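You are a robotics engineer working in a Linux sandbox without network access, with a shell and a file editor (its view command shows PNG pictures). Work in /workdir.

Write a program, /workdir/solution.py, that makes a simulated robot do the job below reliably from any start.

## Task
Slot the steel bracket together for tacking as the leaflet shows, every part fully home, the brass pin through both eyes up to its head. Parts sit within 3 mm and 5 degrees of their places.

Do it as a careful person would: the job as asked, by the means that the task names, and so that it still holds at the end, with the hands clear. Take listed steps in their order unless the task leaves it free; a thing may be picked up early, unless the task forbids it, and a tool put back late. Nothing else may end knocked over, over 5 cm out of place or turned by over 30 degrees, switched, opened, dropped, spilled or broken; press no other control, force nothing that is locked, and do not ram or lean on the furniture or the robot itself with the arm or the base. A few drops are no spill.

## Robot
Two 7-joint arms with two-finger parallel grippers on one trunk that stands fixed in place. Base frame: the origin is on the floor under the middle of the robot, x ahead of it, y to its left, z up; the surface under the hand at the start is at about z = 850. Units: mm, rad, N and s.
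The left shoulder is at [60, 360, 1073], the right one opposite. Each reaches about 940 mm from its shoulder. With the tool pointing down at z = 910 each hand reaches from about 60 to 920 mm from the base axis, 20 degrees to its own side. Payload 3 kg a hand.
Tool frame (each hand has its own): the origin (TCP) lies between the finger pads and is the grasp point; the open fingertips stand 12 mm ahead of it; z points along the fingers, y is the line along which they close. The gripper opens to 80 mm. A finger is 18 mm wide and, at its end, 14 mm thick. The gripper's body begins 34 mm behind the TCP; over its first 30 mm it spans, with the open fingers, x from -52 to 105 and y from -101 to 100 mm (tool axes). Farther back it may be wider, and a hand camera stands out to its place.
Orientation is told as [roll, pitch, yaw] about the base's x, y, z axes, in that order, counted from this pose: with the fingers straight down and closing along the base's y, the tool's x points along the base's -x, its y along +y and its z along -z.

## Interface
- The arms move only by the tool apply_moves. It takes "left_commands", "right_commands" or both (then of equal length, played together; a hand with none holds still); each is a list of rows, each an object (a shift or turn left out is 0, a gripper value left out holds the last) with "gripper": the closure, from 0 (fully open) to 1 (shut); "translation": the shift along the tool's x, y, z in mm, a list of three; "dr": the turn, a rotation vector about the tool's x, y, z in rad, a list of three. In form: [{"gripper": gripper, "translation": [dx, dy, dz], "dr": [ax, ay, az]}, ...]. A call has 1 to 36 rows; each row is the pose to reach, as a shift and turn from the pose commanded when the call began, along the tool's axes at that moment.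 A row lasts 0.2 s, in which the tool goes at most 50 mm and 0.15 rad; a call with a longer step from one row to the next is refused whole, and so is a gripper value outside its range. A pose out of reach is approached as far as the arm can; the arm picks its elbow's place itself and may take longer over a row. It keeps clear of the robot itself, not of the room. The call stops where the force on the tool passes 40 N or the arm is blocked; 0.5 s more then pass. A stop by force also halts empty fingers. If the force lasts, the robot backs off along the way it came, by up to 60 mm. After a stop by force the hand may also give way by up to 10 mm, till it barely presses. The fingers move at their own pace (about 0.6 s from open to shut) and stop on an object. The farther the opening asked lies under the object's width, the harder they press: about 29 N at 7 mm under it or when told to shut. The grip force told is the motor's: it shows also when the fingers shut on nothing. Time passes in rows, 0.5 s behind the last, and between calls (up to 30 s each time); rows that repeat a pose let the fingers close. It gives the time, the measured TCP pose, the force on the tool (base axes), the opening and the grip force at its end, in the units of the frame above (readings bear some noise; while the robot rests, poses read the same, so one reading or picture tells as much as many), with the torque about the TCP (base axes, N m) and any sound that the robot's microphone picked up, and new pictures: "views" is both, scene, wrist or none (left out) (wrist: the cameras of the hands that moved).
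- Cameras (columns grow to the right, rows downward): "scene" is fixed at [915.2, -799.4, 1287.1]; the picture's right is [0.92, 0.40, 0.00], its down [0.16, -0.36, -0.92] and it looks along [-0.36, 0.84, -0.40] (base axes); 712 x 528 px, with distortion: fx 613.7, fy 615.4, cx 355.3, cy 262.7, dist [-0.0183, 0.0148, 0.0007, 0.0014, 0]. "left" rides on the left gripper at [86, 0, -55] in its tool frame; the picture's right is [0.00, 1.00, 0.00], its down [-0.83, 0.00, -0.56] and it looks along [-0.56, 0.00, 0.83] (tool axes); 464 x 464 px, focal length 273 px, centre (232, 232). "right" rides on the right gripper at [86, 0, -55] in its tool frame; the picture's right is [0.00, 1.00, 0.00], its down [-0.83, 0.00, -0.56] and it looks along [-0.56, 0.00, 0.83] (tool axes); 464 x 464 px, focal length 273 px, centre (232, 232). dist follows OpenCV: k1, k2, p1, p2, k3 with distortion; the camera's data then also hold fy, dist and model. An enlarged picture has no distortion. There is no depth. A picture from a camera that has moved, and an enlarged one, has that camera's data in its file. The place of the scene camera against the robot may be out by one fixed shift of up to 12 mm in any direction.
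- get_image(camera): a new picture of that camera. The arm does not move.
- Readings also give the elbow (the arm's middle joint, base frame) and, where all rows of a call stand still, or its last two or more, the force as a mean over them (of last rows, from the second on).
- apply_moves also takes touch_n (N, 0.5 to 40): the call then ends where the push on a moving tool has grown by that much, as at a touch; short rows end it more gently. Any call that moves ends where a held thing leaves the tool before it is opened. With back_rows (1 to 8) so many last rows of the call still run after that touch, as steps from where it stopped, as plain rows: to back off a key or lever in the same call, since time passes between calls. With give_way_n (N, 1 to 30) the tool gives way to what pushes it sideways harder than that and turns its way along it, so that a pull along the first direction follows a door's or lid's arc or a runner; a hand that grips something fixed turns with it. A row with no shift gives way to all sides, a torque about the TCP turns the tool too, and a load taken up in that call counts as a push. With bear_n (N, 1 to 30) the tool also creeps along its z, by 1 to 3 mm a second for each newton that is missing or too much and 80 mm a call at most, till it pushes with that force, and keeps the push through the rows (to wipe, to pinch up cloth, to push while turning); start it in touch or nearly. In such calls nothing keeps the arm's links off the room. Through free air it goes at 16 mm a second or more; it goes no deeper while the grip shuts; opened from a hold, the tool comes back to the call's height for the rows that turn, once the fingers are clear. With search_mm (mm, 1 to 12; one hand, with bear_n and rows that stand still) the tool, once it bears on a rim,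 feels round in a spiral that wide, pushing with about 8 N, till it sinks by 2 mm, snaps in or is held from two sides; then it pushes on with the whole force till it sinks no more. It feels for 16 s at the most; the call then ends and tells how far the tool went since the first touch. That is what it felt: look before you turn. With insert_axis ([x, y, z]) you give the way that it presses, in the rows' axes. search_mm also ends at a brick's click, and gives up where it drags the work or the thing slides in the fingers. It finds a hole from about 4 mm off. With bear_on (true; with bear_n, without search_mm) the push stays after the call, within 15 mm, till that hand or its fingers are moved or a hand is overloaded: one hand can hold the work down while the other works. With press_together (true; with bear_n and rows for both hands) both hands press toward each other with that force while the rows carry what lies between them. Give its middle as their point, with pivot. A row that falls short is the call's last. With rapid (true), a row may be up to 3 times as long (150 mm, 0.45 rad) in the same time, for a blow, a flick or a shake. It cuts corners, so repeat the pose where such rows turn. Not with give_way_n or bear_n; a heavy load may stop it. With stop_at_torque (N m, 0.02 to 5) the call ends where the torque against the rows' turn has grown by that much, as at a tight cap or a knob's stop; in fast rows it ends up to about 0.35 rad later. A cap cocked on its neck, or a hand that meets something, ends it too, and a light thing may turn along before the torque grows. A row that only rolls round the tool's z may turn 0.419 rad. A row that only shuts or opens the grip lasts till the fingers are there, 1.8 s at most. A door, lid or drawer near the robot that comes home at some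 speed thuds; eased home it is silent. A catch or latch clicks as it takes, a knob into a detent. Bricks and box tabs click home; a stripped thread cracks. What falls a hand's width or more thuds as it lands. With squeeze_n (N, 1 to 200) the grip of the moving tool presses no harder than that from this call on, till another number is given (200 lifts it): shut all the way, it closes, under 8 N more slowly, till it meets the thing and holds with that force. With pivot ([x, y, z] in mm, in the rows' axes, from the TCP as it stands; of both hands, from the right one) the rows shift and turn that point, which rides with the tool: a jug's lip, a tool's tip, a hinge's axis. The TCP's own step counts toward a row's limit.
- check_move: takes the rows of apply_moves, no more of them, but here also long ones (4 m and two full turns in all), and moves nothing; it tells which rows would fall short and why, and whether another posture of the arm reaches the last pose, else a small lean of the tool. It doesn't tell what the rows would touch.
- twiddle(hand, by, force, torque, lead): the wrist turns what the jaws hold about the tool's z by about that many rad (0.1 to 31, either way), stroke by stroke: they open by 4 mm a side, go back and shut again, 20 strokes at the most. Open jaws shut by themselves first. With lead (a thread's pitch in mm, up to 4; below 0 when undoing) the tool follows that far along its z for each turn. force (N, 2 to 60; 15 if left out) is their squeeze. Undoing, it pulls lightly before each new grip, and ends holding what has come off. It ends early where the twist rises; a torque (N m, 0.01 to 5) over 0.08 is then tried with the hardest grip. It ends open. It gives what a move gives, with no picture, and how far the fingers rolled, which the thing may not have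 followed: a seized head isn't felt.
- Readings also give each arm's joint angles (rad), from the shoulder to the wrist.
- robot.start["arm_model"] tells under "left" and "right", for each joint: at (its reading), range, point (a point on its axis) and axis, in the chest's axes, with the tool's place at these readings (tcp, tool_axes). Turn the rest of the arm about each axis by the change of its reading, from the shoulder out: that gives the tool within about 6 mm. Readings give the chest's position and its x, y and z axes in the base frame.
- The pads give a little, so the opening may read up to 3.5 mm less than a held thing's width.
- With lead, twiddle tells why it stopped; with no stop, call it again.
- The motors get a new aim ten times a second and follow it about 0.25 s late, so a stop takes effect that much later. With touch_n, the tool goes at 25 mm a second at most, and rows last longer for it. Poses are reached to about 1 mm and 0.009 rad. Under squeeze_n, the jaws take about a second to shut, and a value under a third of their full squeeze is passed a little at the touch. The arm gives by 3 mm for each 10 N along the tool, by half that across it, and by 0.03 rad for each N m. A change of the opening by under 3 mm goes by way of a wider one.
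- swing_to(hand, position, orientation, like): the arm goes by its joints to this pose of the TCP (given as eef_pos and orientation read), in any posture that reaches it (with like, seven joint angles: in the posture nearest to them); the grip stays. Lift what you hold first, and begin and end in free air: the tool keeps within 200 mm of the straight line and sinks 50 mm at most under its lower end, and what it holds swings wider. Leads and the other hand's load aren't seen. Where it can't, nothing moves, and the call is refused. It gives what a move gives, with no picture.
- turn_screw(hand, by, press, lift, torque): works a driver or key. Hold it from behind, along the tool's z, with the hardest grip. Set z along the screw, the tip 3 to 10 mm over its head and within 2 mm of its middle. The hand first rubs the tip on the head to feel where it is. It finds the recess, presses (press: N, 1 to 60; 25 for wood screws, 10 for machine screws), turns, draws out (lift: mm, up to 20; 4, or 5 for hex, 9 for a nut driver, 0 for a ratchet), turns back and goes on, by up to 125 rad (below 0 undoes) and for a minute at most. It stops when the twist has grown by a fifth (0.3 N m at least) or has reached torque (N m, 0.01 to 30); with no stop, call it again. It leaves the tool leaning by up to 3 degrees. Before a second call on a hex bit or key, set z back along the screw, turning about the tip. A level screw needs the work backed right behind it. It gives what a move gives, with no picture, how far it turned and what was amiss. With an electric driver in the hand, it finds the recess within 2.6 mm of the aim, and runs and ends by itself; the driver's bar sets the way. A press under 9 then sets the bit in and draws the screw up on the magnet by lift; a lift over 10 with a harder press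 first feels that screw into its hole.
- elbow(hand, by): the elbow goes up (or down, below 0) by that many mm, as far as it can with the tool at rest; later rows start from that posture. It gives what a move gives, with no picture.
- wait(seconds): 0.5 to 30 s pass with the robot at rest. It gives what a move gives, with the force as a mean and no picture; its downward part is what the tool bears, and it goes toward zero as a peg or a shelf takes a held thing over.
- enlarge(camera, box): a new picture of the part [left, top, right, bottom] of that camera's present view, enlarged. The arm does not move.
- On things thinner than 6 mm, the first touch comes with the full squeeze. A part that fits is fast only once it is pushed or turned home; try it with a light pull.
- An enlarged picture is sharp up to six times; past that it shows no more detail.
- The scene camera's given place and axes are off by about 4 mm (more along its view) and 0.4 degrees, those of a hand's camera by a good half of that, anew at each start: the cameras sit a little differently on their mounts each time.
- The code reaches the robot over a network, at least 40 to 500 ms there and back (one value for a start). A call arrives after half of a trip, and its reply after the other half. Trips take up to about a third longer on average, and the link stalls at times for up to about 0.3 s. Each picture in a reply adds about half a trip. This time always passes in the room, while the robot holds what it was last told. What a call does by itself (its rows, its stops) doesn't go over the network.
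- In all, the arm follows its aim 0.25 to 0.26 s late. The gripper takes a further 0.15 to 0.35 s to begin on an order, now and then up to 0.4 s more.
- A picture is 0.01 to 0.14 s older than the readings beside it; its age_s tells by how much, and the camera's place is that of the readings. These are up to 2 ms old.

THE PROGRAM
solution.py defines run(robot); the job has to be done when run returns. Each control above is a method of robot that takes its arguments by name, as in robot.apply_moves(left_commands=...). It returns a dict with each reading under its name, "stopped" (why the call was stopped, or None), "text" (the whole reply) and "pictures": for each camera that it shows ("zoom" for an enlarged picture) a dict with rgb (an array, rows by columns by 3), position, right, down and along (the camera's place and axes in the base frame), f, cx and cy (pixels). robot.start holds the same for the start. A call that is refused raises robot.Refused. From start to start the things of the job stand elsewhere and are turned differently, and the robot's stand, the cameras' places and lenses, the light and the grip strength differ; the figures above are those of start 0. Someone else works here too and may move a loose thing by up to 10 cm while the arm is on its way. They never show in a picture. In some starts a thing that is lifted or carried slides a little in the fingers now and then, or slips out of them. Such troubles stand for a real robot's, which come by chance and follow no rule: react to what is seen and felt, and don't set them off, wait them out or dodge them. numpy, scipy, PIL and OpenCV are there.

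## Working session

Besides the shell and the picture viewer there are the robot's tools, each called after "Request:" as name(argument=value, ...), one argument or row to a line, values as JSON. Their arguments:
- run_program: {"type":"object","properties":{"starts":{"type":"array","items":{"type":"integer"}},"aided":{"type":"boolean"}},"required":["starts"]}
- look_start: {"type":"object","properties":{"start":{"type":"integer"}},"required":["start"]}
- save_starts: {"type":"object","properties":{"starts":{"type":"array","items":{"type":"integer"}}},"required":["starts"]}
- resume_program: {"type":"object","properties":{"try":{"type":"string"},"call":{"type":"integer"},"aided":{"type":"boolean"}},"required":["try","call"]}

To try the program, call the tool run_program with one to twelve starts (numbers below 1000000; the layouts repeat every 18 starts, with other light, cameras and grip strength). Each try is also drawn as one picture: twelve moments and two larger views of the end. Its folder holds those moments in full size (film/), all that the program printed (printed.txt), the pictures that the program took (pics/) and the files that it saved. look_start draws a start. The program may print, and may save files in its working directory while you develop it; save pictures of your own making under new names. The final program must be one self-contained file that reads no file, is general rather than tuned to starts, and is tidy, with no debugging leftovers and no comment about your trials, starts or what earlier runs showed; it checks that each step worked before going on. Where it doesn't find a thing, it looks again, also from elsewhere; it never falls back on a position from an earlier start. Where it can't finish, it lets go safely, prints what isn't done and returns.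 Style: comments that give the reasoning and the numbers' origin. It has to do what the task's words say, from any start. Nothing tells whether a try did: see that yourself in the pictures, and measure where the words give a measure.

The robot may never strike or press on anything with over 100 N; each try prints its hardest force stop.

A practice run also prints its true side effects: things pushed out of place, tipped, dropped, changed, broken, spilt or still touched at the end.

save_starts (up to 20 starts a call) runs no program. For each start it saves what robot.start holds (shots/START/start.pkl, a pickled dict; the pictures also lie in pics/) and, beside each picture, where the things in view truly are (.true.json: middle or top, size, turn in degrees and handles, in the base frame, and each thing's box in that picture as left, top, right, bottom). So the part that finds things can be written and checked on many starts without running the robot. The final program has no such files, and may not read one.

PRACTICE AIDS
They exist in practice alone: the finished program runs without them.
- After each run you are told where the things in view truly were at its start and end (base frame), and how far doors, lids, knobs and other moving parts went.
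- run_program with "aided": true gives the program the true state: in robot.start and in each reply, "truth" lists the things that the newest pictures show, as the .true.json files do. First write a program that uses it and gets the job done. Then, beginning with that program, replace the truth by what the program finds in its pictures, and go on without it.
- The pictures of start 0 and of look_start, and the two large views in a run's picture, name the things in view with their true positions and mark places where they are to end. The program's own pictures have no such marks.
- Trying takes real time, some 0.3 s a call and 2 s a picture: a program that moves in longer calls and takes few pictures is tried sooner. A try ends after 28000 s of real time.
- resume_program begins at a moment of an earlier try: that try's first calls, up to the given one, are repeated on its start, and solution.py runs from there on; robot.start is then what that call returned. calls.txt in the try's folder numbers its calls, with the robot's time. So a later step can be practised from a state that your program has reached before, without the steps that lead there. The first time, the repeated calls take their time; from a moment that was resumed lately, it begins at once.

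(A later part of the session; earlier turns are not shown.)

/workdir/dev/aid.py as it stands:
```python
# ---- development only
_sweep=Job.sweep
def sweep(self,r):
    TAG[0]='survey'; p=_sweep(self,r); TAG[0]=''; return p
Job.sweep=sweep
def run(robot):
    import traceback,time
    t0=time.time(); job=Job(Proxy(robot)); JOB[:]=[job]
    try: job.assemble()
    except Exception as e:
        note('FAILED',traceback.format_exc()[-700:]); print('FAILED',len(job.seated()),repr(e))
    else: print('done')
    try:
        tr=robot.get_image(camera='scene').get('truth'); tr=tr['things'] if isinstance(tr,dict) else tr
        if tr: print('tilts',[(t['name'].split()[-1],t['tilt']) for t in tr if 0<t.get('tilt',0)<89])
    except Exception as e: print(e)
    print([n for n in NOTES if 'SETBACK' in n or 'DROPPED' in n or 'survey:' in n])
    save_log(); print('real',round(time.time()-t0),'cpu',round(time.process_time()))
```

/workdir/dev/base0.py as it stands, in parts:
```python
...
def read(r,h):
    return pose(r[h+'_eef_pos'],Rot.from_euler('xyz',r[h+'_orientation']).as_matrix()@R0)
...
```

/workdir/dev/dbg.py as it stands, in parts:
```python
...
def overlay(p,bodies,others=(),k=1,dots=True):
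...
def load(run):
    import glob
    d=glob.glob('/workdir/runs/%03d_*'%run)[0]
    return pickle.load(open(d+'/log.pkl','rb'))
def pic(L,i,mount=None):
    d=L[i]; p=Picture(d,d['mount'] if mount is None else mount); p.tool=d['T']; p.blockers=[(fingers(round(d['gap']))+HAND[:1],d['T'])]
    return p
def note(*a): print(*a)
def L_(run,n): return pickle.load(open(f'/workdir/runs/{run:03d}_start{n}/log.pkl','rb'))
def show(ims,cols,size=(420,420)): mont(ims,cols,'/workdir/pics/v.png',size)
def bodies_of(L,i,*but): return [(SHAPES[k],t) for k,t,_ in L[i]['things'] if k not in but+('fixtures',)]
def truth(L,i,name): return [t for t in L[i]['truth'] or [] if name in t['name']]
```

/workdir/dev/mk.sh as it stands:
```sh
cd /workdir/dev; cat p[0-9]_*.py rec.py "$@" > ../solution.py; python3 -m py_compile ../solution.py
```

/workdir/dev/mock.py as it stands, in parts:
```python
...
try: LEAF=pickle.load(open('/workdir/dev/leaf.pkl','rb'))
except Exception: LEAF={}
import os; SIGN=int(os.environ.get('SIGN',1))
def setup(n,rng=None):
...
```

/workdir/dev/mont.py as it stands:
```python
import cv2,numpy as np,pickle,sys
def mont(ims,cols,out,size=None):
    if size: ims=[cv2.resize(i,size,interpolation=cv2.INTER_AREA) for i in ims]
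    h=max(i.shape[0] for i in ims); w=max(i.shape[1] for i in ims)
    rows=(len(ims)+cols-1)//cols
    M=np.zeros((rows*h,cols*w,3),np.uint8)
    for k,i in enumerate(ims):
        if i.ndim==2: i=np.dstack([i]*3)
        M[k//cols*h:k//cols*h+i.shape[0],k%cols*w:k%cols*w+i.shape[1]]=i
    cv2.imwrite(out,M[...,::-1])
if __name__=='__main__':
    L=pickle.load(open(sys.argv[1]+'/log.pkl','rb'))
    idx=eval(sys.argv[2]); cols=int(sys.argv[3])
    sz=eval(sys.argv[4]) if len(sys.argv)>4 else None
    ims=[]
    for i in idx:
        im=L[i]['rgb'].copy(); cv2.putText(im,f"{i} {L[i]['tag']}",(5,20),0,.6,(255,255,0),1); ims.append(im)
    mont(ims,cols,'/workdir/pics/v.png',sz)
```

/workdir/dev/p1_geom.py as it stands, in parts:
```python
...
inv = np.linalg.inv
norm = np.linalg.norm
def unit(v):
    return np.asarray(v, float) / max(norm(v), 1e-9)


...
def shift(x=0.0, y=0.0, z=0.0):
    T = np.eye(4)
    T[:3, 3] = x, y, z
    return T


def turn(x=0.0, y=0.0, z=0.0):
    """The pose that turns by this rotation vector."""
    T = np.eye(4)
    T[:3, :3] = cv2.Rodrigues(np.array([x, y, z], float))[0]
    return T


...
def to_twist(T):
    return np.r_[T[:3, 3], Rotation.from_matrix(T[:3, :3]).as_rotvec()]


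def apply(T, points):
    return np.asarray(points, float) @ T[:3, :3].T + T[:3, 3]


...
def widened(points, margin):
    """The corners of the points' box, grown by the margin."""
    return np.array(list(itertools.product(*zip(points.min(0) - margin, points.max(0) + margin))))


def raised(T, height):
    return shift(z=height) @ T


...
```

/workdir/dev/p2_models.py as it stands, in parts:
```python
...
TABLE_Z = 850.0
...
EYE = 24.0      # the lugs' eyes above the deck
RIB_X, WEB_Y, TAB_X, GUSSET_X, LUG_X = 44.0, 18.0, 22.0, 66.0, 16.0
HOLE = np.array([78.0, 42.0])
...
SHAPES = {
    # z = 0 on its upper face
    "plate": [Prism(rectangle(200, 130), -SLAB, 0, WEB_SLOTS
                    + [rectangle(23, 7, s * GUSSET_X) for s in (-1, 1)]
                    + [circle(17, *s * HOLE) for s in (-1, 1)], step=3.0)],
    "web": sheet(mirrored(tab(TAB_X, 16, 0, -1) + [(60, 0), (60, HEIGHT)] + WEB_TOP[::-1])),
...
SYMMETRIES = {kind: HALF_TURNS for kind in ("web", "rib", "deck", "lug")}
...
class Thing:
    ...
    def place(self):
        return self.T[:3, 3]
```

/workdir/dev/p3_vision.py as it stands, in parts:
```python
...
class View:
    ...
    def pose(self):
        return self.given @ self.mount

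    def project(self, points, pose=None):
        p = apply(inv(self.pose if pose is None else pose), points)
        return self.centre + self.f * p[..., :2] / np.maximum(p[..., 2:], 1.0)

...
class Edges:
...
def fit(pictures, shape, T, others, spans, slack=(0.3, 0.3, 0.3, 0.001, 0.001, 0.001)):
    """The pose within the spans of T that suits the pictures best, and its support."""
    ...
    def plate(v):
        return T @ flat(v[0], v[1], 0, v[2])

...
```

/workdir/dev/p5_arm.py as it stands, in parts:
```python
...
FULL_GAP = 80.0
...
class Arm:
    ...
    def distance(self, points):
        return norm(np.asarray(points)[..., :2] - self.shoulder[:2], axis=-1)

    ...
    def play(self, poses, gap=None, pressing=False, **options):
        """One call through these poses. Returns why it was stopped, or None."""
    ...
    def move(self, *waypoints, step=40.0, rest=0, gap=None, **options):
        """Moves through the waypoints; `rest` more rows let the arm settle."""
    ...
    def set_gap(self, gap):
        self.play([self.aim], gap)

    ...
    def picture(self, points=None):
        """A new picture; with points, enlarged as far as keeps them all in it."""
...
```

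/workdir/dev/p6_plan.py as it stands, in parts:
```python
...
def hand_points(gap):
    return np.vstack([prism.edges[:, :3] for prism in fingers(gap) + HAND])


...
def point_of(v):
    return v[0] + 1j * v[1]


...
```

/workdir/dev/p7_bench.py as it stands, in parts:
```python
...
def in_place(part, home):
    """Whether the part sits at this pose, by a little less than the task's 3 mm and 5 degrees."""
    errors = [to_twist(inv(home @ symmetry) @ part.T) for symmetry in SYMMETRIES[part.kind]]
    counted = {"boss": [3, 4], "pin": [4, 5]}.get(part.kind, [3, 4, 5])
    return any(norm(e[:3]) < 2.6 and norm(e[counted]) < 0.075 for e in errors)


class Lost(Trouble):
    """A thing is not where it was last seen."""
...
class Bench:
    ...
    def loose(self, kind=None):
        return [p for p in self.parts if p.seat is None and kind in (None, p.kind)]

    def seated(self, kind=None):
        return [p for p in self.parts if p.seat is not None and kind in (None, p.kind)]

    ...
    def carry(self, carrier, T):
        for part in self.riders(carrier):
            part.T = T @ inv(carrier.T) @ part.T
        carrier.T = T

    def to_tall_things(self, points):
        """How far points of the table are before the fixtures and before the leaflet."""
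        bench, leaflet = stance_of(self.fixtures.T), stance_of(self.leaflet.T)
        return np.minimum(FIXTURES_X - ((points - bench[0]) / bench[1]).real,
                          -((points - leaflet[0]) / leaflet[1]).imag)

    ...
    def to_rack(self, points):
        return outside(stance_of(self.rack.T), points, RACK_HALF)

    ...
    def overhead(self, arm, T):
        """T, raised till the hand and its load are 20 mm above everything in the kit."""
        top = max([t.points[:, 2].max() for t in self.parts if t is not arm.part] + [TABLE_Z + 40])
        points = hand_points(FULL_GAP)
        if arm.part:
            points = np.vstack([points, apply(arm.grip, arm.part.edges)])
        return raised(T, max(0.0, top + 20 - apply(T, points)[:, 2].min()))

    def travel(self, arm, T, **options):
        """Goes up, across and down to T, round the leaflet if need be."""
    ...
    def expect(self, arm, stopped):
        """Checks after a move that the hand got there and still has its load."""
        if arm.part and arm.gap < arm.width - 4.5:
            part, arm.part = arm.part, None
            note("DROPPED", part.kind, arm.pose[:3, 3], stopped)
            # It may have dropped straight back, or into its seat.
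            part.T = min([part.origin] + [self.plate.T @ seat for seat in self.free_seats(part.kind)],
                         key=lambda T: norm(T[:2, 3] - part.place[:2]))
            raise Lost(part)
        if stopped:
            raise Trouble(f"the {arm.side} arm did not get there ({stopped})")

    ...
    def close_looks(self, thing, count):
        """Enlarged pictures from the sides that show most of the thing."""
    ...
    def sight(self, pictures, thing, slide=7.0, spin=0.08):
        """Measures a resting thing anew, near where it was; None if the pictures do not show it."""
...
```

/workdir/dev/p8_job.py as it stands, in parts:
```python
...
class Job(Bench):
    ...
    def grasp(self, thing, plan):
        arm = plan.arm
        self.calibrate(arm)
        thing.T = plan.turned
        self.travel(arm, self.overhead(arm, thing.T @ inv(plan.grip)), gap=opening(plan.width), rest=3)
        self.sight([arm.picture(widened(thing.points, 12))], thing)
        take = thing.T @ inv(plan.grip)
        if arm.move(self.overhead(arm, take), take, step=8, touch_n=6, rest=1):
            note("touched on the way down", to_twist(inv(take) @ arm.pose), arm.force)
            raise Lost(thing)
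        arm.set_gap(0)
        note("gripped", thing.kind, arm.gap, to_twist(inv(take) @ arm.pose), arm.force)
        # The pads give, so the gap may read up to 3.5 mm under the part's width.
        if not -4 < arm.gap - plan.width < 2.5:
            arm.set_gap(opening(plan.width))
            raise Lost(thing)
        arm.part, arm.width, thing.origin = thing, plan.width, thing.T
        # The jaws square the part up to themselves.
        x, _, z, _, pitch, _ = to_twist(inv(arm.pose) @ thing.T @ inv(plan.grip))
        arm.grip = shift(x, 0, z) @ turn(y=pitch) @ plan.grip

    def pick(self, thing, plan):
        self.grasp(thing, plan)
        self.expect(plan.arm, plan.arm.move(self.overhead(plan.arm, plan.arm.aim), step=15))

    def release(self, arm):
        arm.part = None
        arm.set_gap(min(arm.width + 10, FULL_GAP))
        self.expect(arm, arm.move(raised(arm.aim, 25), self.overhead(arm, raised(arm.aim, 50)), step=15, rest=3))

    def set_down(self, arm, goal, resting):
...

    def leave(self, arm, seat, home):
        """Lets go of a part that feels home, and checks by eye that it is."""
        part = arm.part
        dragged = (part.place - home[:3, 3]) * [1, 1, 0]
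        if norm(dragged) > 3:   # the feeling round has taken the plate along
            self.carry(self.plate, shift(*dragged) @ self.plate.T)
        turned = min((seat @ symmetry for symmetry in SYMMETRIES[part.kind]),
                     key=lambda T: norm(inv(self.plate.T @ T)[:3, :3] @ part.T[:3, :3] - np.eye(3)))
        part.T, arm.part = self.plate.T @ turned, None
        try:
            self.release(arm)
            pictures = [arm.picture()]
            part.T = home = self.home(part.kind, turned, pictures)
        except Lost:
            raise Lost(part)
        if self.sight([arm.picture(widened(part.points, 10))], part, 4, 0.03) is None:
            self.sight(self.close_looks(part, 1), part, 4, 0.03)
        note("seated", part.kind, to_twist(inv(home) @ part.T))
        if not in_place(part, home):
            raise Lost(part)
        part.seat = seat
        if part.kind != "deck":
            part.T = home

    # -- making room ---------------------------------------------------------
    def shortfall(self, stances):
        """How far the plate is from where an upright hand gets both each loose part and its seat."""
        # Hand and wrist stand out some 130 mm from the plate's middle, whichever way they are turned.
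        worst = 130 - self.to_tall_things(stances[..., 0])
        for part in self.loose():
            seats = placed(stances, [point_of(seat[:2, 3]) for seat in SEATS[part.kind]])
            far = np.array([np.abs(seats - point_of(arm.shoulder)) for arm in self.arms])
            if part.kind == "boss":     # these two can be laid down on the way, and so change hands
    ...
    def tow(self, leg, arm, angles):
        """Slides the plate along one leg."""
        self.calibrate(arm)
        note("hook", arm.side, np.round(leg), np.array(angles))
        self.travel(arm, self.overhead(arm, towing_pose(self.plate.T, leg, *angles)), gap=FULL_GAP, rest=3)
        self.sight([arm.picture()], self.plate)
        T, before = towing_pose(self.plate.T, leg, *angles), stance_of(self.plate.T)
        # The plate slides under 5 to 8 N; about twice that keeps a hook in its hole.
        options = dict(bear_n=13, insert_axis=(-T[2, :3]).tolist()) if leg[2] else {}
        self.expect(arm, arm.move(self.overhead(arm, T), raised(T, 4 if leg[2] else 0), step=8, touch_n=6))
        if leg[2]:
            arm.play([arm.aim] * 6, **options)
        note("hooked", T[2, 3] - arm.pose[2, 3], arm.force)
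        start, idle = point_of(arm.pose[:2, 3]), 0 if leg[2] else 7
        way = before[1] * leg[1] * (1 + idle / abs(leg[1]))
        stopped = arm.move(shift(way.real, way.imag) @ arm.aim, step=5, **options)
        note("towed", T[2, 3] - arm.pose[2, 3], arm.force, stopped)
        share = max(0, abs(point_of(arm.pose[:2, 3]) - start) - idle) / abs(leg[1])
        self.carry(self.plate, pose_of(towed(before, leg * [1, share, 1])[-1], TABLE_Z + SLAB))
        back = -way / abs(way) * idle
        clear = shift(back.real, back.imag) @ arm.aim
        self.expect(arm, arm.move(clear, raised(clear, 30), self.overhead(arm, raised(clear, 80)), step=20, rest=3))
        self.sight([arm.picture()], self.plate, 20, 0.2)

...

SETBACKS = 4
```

View /workdir/pics/v.png

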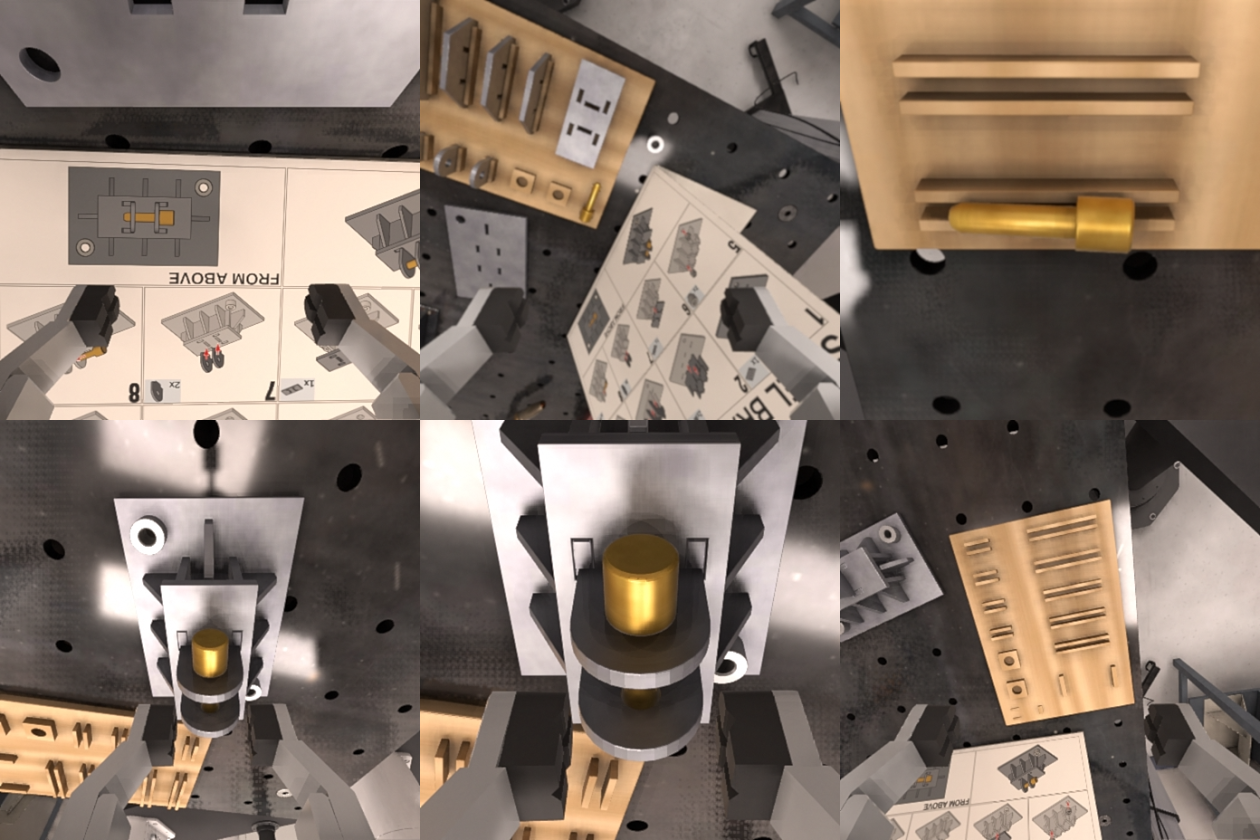

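```bash
cd /workdir/dev; cat > c4.py <<'E'
from dbg import *
for run,n in [(15,0),(15,3),(15,7),(16,23),(16,24),(16,28)]:
    L=L_(run,n)
    for i in range(len(L)-1,0,-1):
        if len(truth(L,i,'lug'))==2 and truth(L,i,'pin'): break
    a,b=[np.array(t['centre']) for t in truth(L,i,'lug')]; p=truth(L,i,'pin')[0]; u=unit(a-b)
    print(n,i,len(L),'lugs apart',norm(a-b).round(1),'pin offset',abs((p['centre']-(a+b)/2)@u).round(1),p['size'],p['centre'][2])
E
python3 c4.py; for d in 015_start{0,3,7} 016_start{23,24}; do echo $d; grep -A14 "PLAN pin" ../runs/$d/notes.txt | grep -E "pin|TRUE" | cut -c1-140; done
```

```text
0 131 132 lugs apart 31.8 pin offset 6.1 [20.0, 20.0, 67.0] 940.0
3 119 120 lugs apart 31.9 pin offset 6.7 [20.0, 20.0, 67.0] 940.0
7 135 136 lugs apart 31.3 pin offset 5.6 [20.0, 20.0, 67.0] 940.0
23 123 124 lugs apart 31.1 pin offset 6.9 [20.0, 20.0, 67.0] 940.0
24 130 131 lugs apart 32.2 pin offset 8.3 [20.0, 20.0, 67.0] 940.0
28 145 146 lugs apart 31.4 pin offset 8.5 [20.0, 20.0, 67.0] 940.0
015_start0
[123] PLAN pin right 17.32 0.00
[124] sight pin [-1.2 -0.3 0.001 -0.000 -0.000 0.004] 0.46 exposure 0.12
[124] gripped pin 19.20 [-0.8 0.6 -0.050 -0.001 -0.004 0.003] [0.2 -0.1 0.3]
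[128] pin [-0.073 0.5 -0.3 -0.000 0.004 0.002] [-0.2 -0.2 -2.2] False
015_start3
[111] PLAN pin right 18.66 0.00
[112] sight pin [0.4 0.3 -0.001 -0.000 -0.000 0.002] 0.49 exposure 0.12
[112] gripped pin 18.80 [-0.3 0.8 -0.056 -0.000 0.002 0.001] [0.1 -0.3 -0.090]
[116] pin [0.5 -0.2 -0.4 0.002 0.001 -0.002] [0.060 -0.030 -2.1] False
015_start7
[127] PLAN pin right 18.62 0.00
[128] sight pin [-0.6 0.2 0.000 -0.000 -0.000 0.005] 0.57 exposure 0.12
[128] gripped pin 19.20 [-0.3 0.5 0.042 0.003 0.000 -0.004] [-0.020 0.2 0.2]
[132] pin [-0.4 0.4 -0.3 0.003 -0.002 0.003] [0.030 0.040 -2.2] False
016_start23
[116] PLAN pin right 18.00 0.00
[117] sight pin [1.2 -0.6 0.001 0.000 -0.001 0.005] 0.56 exposure 0.21
[117] gripped pin 18.70 [-0.5 0.3 0.1 -0.001 -0.003 -0.004] [-0.050 -0.1 -0.090]
[119] load pin [1.6 -0.2 -0.015 -0.000 -0.000 -0.000] 0.33 | 0.10 [1.6 -0.015 -0.000] 0.28 [-1.0 2.4 0.000] 0.35
[121] load pin [-0.010 0.086 -0.069 0.000 0.000 0.001] 0.35 | 0.29 [-0.018 -0.063 0.000] 0.29 [-3.0 2.6 0.000] 0.40
[121] pin [0.3 0.2 -0.6 -0.003 0.003 -0.001] [0.050 -0.3 -1.5] False
[123] sight pin [-1.9 0.020 0.000 -0.000 0.000 0.002] 0.41 exposure 0.12
[123] seated pin [-1.9 0.020 0.000 -0.000 0.000 0.002]
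016_start24
[123] PLAN pin right 16.99 0.00
[124] sight pin [-0.8 -0.057 0.002 0.000 -0.000 0.004] 0.53 exposure 0.21
[124] gripped pin 19.30 [0.9 1.6 -0.4 -0.006 -0.001 -0.001] [0.4 0.2 0.2]
[125]    TRUE in tool frame [-1.0 -1.0 -1.2] tilt 90
[126]    TRUE in tool frame [-1.0 -1.0 -1.2] tilt 90
[126] load pin [2.1 -0.1 0.1 -0.000 0.000 -0.001] 0.31 | 0.18 [2.1 0.1 0.000] 0.25 [-0.003 1.8 0.000] 0.27
[127]    TRUE in tool frame [1.1 -0.9 -1.3] tilt 90
[128]    TRUE in tool frame [1.1 -0.9 -1.3] tilt 90
[128] load pin [-0.065 0.027 0.043 -0.000 -0.000 0.000] 0.35 | 0.29 [-0.2 0.094 0.000] 0.29 [-4.0 3.2 0.000] 0.39
[128] pin [-0.6 0.5 -0.051 -0.005 0.001 0.005] [0.3 -0.010 -2.5] False
```

```bash
cd /workdir/dev; cat > c5.py <<'E'
from dbg import *
L=L_(16,28); ims=[]
for i,j in ((118,125),(123,125),(124,125),(125,126),(129,130),(136,139),(137,139),(138,139),(131,132)):
    p=pic(L,i); T=[t[1] for t in L[j]['things'] if t[0]=='pin'][0]
    if i==129: T=[t[1] for t in L[129]['things'] if t[0]=='pin'][0]
    o=bodies_of(L,i,'pin')
    T2,q=fit([p],SHAPES['pin'],T,o,(4,3,0,0,0,.05),(1,1,.3,.002,.01,.01))
    print(i,to_twist(inv(T)@T2),round(q,2),apply(T2,[13.5,0,0]),[t['centre'] for t in truth(L,i,'pin')])
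    im=overlay(p,[(SHAPES['pin'],T2)],o,k=1); uv=p.project(apply(T2,[13,0,0])); s=int(45*p.f/norm(p.pose[:3,3]-T2[:3,3]))
    ims.append(cv2.getRectSubPix(im,(2*s,2*s),tuple(uv)))
show(ims,3,(400,400))
E
python3 c5.py
```

```text
118 [-1.346 -0.855 -0.011  0.    -0.001 -0.01 ] 0.37 [420.121 -78.812 882.612] [[419.0, -80.0, 883.0]]
123 [-0.033  0.036 -0.186 -0.    -0.005 -0.001] 0.49 [418.485 -78.67  882.358] [[419.0, -80.0, 883.0]]
124 [-0.046  0.061  0.147 -0.     0.001  0.001] 0.51 [418.44  -78.699 882.611] [[419.0, -80.0, 883.0]]
125 [-0.  0.  0. -0. -0.  0.] 0.0 [ 712.208 -314.632  989.449] [[419.0, -80.0, 883.0]]
129 [ 0.232 -0.123  0.226 -0.     0.005 -0.002] 0.4 [ 714.496 -313.032  939.011] [[715.0, -315.0, 939.0]]
136 [-0.006 -0.009 -0.161  0.     0.006 -0.001] 0.56 [ 668.597 -289.606  939.132] [[668.0, -290.0, 940.0]]
137 [ 0.006  0.128 -0.115 -0.     0.     0.001] 0.6 [ 668.498 -289.745  939.259] [[668.0, -290.0, 940.0]]
138 [ 2.041 -0.366  0.124 -0.     0.004  0.019] 0.37 [ 666.884 -288.485  939.455] [[668.0, -290.0, 940.0]]
131 [-0.081  0.18   0.049 -0.     0.005  0.029] 0.44 [ 667.388 -289.045  940.129] [[668.0, -290.0, 940.0]]
```

View /workdir/pics/v.png

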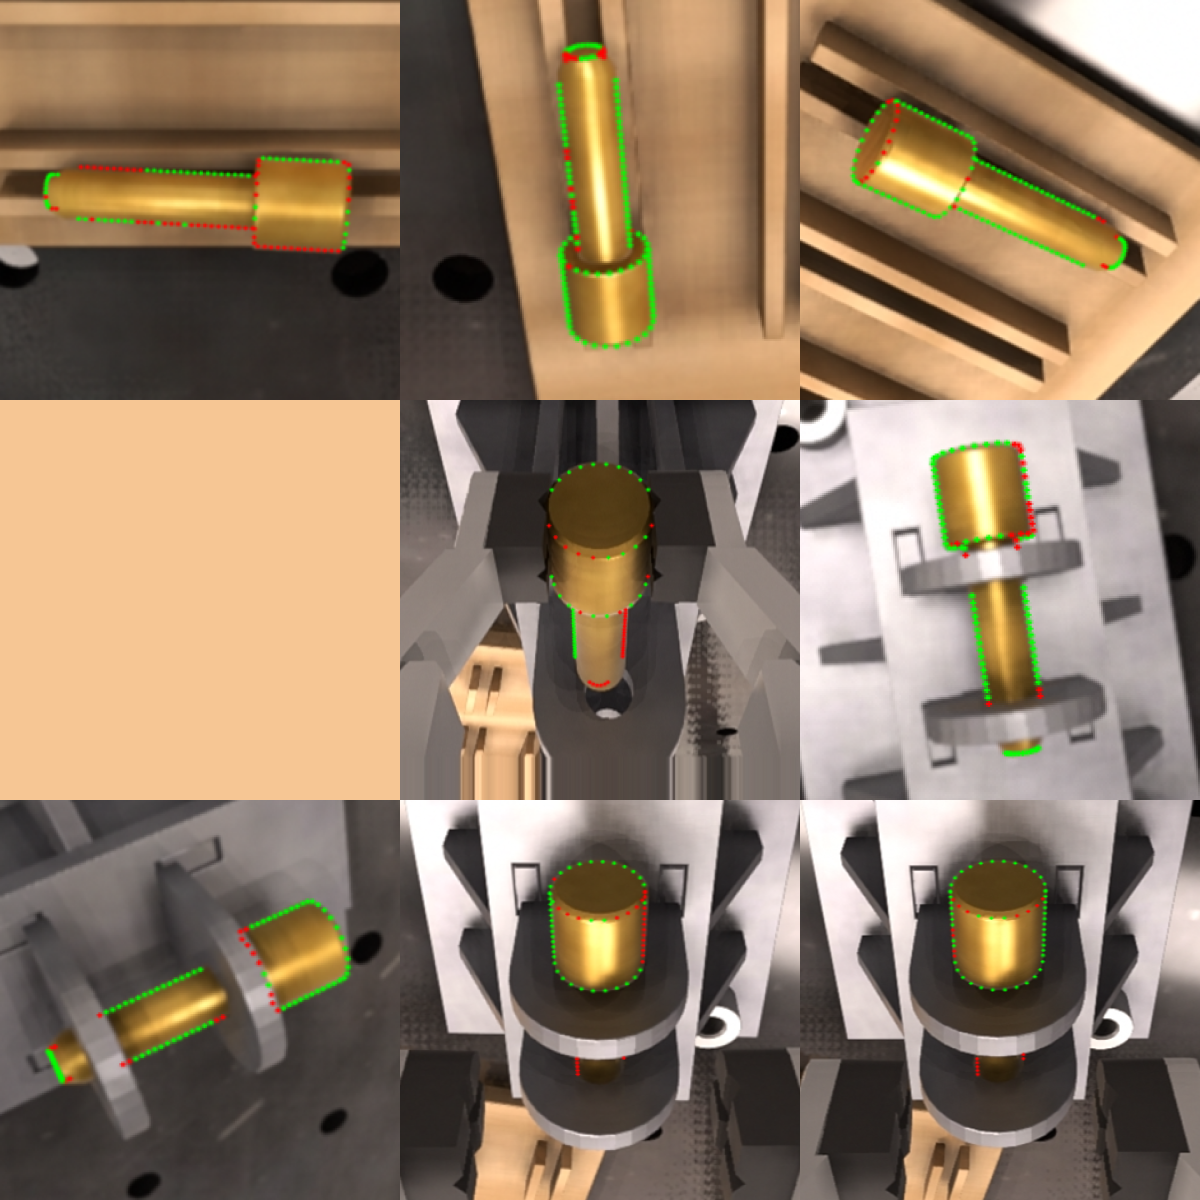

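```bash
cd /workdir/dev; cat > m5.py <<'E'
from mock import *
j=setup(17)
print([ (b.place.round(),[round(a.distance(b.place)) for a in j.arms], j.to_tall_things(point_of(b.place)).round(), j.to_rack(point_of(b.place)).round(), apply(inv(j.rack.T),b.place).round()) for b in j.loose('boss')])
print(j.leaflet.place)
F=pickle.load(open('found.pkl','rb')); print(type(F), list(F)[:12] if isinstance(F,dict) else len(F))
import cv2
ims=[cv2.imread(f)[...,::-1] for f in sorted(glob.glob('/workdir/shots/17/pics/*.png'))]
show(ims,3,(560,420))
E
python3 m5.py
```

```text
[(array([718., 226., 858.]), [881, 672], np.float64(1.0), np.float64(53.0), array([170., 189.,  -4.])), (array([686., -77., 858.]), [687, 764], np.float64(288.0), np.float64(18.0), array([ 138., -114.,   -4.]))]
[738.5 227.  850. ]
<class 'dict'> [0, 1, 2, 3, 4, 7, 8, 9, 12, 16]
```

View /workdir/pics/v.png

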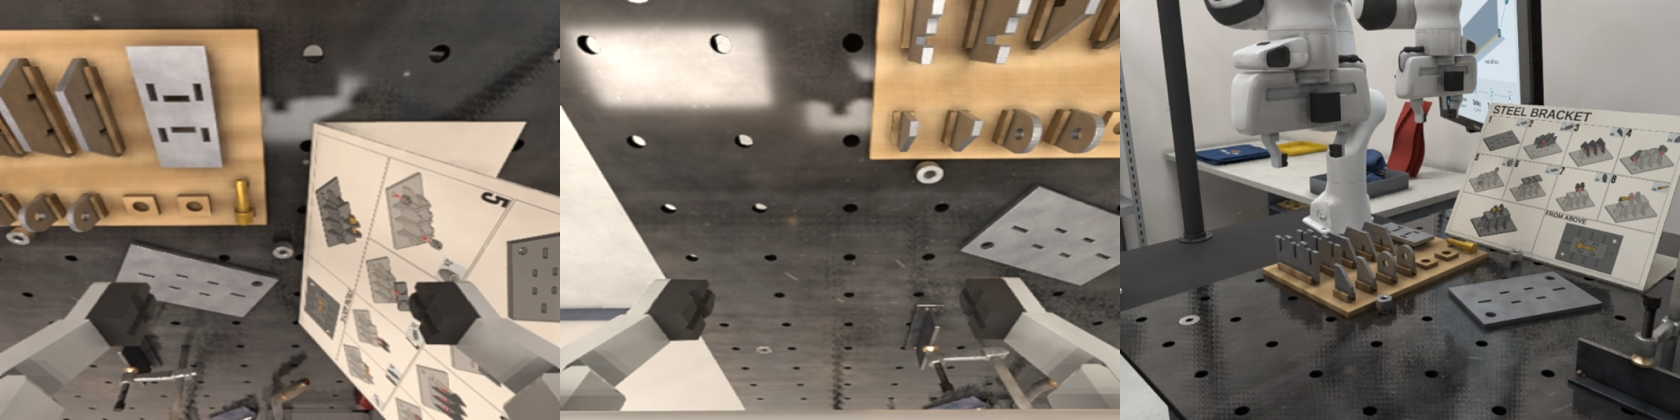

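```bash
cd /workdir/dev; python3 - <<'E'
import re
def sub(f,a,b):
    s=open(f).read(); assert s.count(a)==1,(f,a,s.count(a)); open(f,'w').write(s.replace(a,b))
sub('mock.py',"except Exception: LEAF={}","except Exception: LEAF={17:shift(190,218,-12)}")
# rake
sub('p8_job.py',"""        stopped = arm.move(shift(way.real, way.imag) @ arm.aim, step=5, **options)
""","""        # The plate's edge lifts a rake by some 2 mm, so that is aimed at the table once it bears.
        low = raised(arm.aim, 0 if leg[2] else TABLE_Z + 0.5 - apply(arm.pose, hand_points(FULL_GAP))[:, 2].min())
        stopped = arm.move(*(shift(s * way.real, s * way.imag) @ low for s in (12 / abs(way), 1)), step=5, **options)
""")
sub('p8_job.py',"""        back = -way / abs(way) * idle
        clear = shift(back.real, back.imag) @ arm.aim
        self.expect(arm, arm.move(clear, raised(clear, 30), self.overhead(arm, raised(clear, 80)), step=20, rest=3))
""","""        self.expect(arm, arm.move(raised(arm.aim, 15), self.overhead(arm, raised(arm.aim, 80)), step=20, rest=3))
""")
sub('p7_bench.py',"""            raise Lost(part)
        if stopped:""","""            arm.set_gap(min(arm.width + 10, FULL_GAP))
            raise Lost(part)
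        if stopped:""")
E
grep -n "left the tool" p*.py; grep -h "touch\|search" ../runs/016_start24/notes.txt | cut -c1-150 | head -20
```

```text
[41] touch 6.92 [1.2 0.4 6.9 0.002 0.005 0.005] [0.5 -0.5 -2.4] True
[41] search [4.7 3.6 -1.9 0.004 0.002 0.005] [-0.8 -0.6 4.9] 
[48] touch 0.10 [0.8 0.4 0.095 -0.001 0.000 0.001] [0.4 -0.8 -3.8] True
[55] touch 25.00 [-1.4 -0.6 25.0 -0.000 -0.000 -0.000] [0.4 -0.9 0.5] True
[55] search [0.5 -0.4 0.098 -0.002 -0.000 -0.000] [-0.4 0.7 4.2] nd): it sank and bears again, or is held from two sides; the comm
[62] touch 0.10 [-0.018 0.2 0.095 0.001 -0.000 0.001] [-0.8 0.000 0.5] True
[69] touch 0.08 [0.086 -0.3 0.075 0.001 -0.003 -0.001] [-0.5 0.5 1.2] True
[76] touch 0.14 [-0.2 -0.1 0.1 -0.002 0.002 -0.000] [0.1 1.5 0.5] True
[83] touch 0.29 [-0.2 0.028 0.3 0.001 0.000 0.001] [-1.0 0.000 0.5] True
[90] touch 0.08 [-0.055 0.3 0.079 0.001 -0.001 0.000] [-0.6 0.3 0.8] True
[97] touch 0.12 [0.4 0.3 0.1 -0.002 -0.006 -0.003] [1.6 -3.7 -1.3] True
[104] touch 7.51 [2.0 -0.1 7.5 -0.002 0.002 -0.001] [1.1 -0.5 -2.9] True
[104] search [0.2 -0.3 -0.3 -0.007 -0.003 -0.001] [-0.3 0.9 3.9] nd): it sank and bears again, or is held from two sides; the comm
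[111] touch -0.01 [0.075 0.4 -0.010 0.000 -0.001 -0.002] [0.4 0.3 0.1] True
[118] touch 0.20 [0.2 -0.4 0.2 0.002 -0.002 -0.005] [0.5 -0.6 -0.4] True
```

```bash
cd /workdir/dev; cat > ed.py <<'E'
def sub(f,a,b):
    s=open(f).read(); assert s.count(a)==1,(f,a[:60],s.count(a)); open(f,'w').write(s.replace(a,b))
def between(f,a,b,new):
    s=open(f).read(); assert s.count(a)==1,(f,a,s.count(a)); i=s.index(a); j=s.index(b,i+1); open(f,'w').write(s[:i]+new+s[j:])
E
python3 - <<'E'
from ed import *
sub('p5_arm.py',"""            if stopped:
                return stopped
            if norm(self.pose""","""            if stopped and "left the tool" in stopped and not self.part:    # late news of a load already missed
                stopped = self.play(poses[k:k + 36], gap, **options)
            if stopped:
                return stopped
            if norm(self.pose""")
between('p8_job.py',"    def leave(self","    # -- making room",'''    def nudge_pin(self, arm, pin, seat):
        """Looks at the pin from the side, and pushes its head on to the lug. Returns the seat's pose.

        The shut fingers push and do not grip, since a gripped pin would drag the lugs over.
        """
        tool = shift(z=5) @ turn(*to_twist(inv(arm.grip))[3:])
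        tips = apply(tool, hand_points(0))
        tool = shift(-PIN_HEAD - tips[np.abs(tips[:, 2]) < 7, 0].max()) @ tool
        for beyond in (0.5, 1.2, 1.9, None):
            pictures = self.close_looks(pin, 2)
            home = self.home("pin", seat, pictures)
            self.sight(pictures, pin, 7, 0.03)
            short = -apply(inv(home), pin.place)[0]
            note("pin short", short)
            # At 9 mm short, its point is out of the far eye.
            if beyond is None or not 1.2 < short < 9:
                return home
            behind = home @ shift(-short - 6) @ tool
            self.travel(arm, self.overhead(arm, behind), gap=0)
            self.expect(arm, arm.move(behind, step=8, touch_n=6, rest=2))
            arm.move(home @ shift(beyond) @ tool, step=1.5, touch_n=4, rest=2)
            pin.T = home
            self.expect(arm, arm.move(behind, self.overhead(arm, behind), step=15))

    def leave(self, arm, seat, home):
        """Lets go of a part that feels home, and checks by eye that it is."""
        part = arm.part
        dragged = (part.place - home[:3, 3]) * [1, 1, 0]
        if norm(dragged) > 3:   # the feeling round has taken the plate along
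            self.carry(self.plate, shift(*dragged) @ self.plate.T)
        turned = min((seat @ symmetry for symmetry in SYMMETRIES[part.kind]),
                     key=lambda T: norm(inv(self.plate.T @ T)[:3, :3] @ part.T[:3, :3] - np.eye(3)))
        part.T, arm.part = self.plate.T @ turned, None
        try:
            self.release(arm)
            if part.kind == "pin":
                home = self.nudge_pin(arm, part, turned)
            else:
                part.T = home = self.home(part.kind, turned, [arm.picture()])
                if self.sight([arm.picture(widened(part.points, 10))], part, 4, 0.03) is None:
                    self.sight(self.close_looks(part, 1), part, 4, 0.03)
        except Lost:
            raise Lost(part)
        note("seated", part.kind, to_twist(inv(home) @ part.T))
        if not in_place(part, home):
            raise Lost(part)
        part.seat = seat
        if part.kind != "deck":
            part.T = home

''')
sub('p2_models.py',"RIB_X, WEB_Y,","PIN_HEAD = 20.0\nRIB_X, WEB_Y,")
sub('p8_job.py',"""        self.grasp(thing, plan)
        self.expect(plan.arm, plan.arm.move(self.overhead(plan.arm, plan.arm.aim), step=15))
""","""        arm = plan.arm
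        self.grasp(thing, plan)
        clear = arm.aim
        if thing.kind == "pin" and any(norm(lug.middle - thing.middle) < 35 for lug in self.seated("lug")):
            clear = thing.T @ shift(-50) @ inv(thing.T) @ arm.aim    # it is caught in an eye
            self.expect(arm, arm.move(clear, step=4, touch_n=10))
        self.expect(arm, arm.move(self.overhead(arm, clear), step=15))
""")
# a pin that was just laid down is seen against wood, with little contrast
sub('p8_job.py',"SETBACKS = 4","SETBACKS = 6")
E
sh mk.sh aid.py
```

```text
(no output)
```

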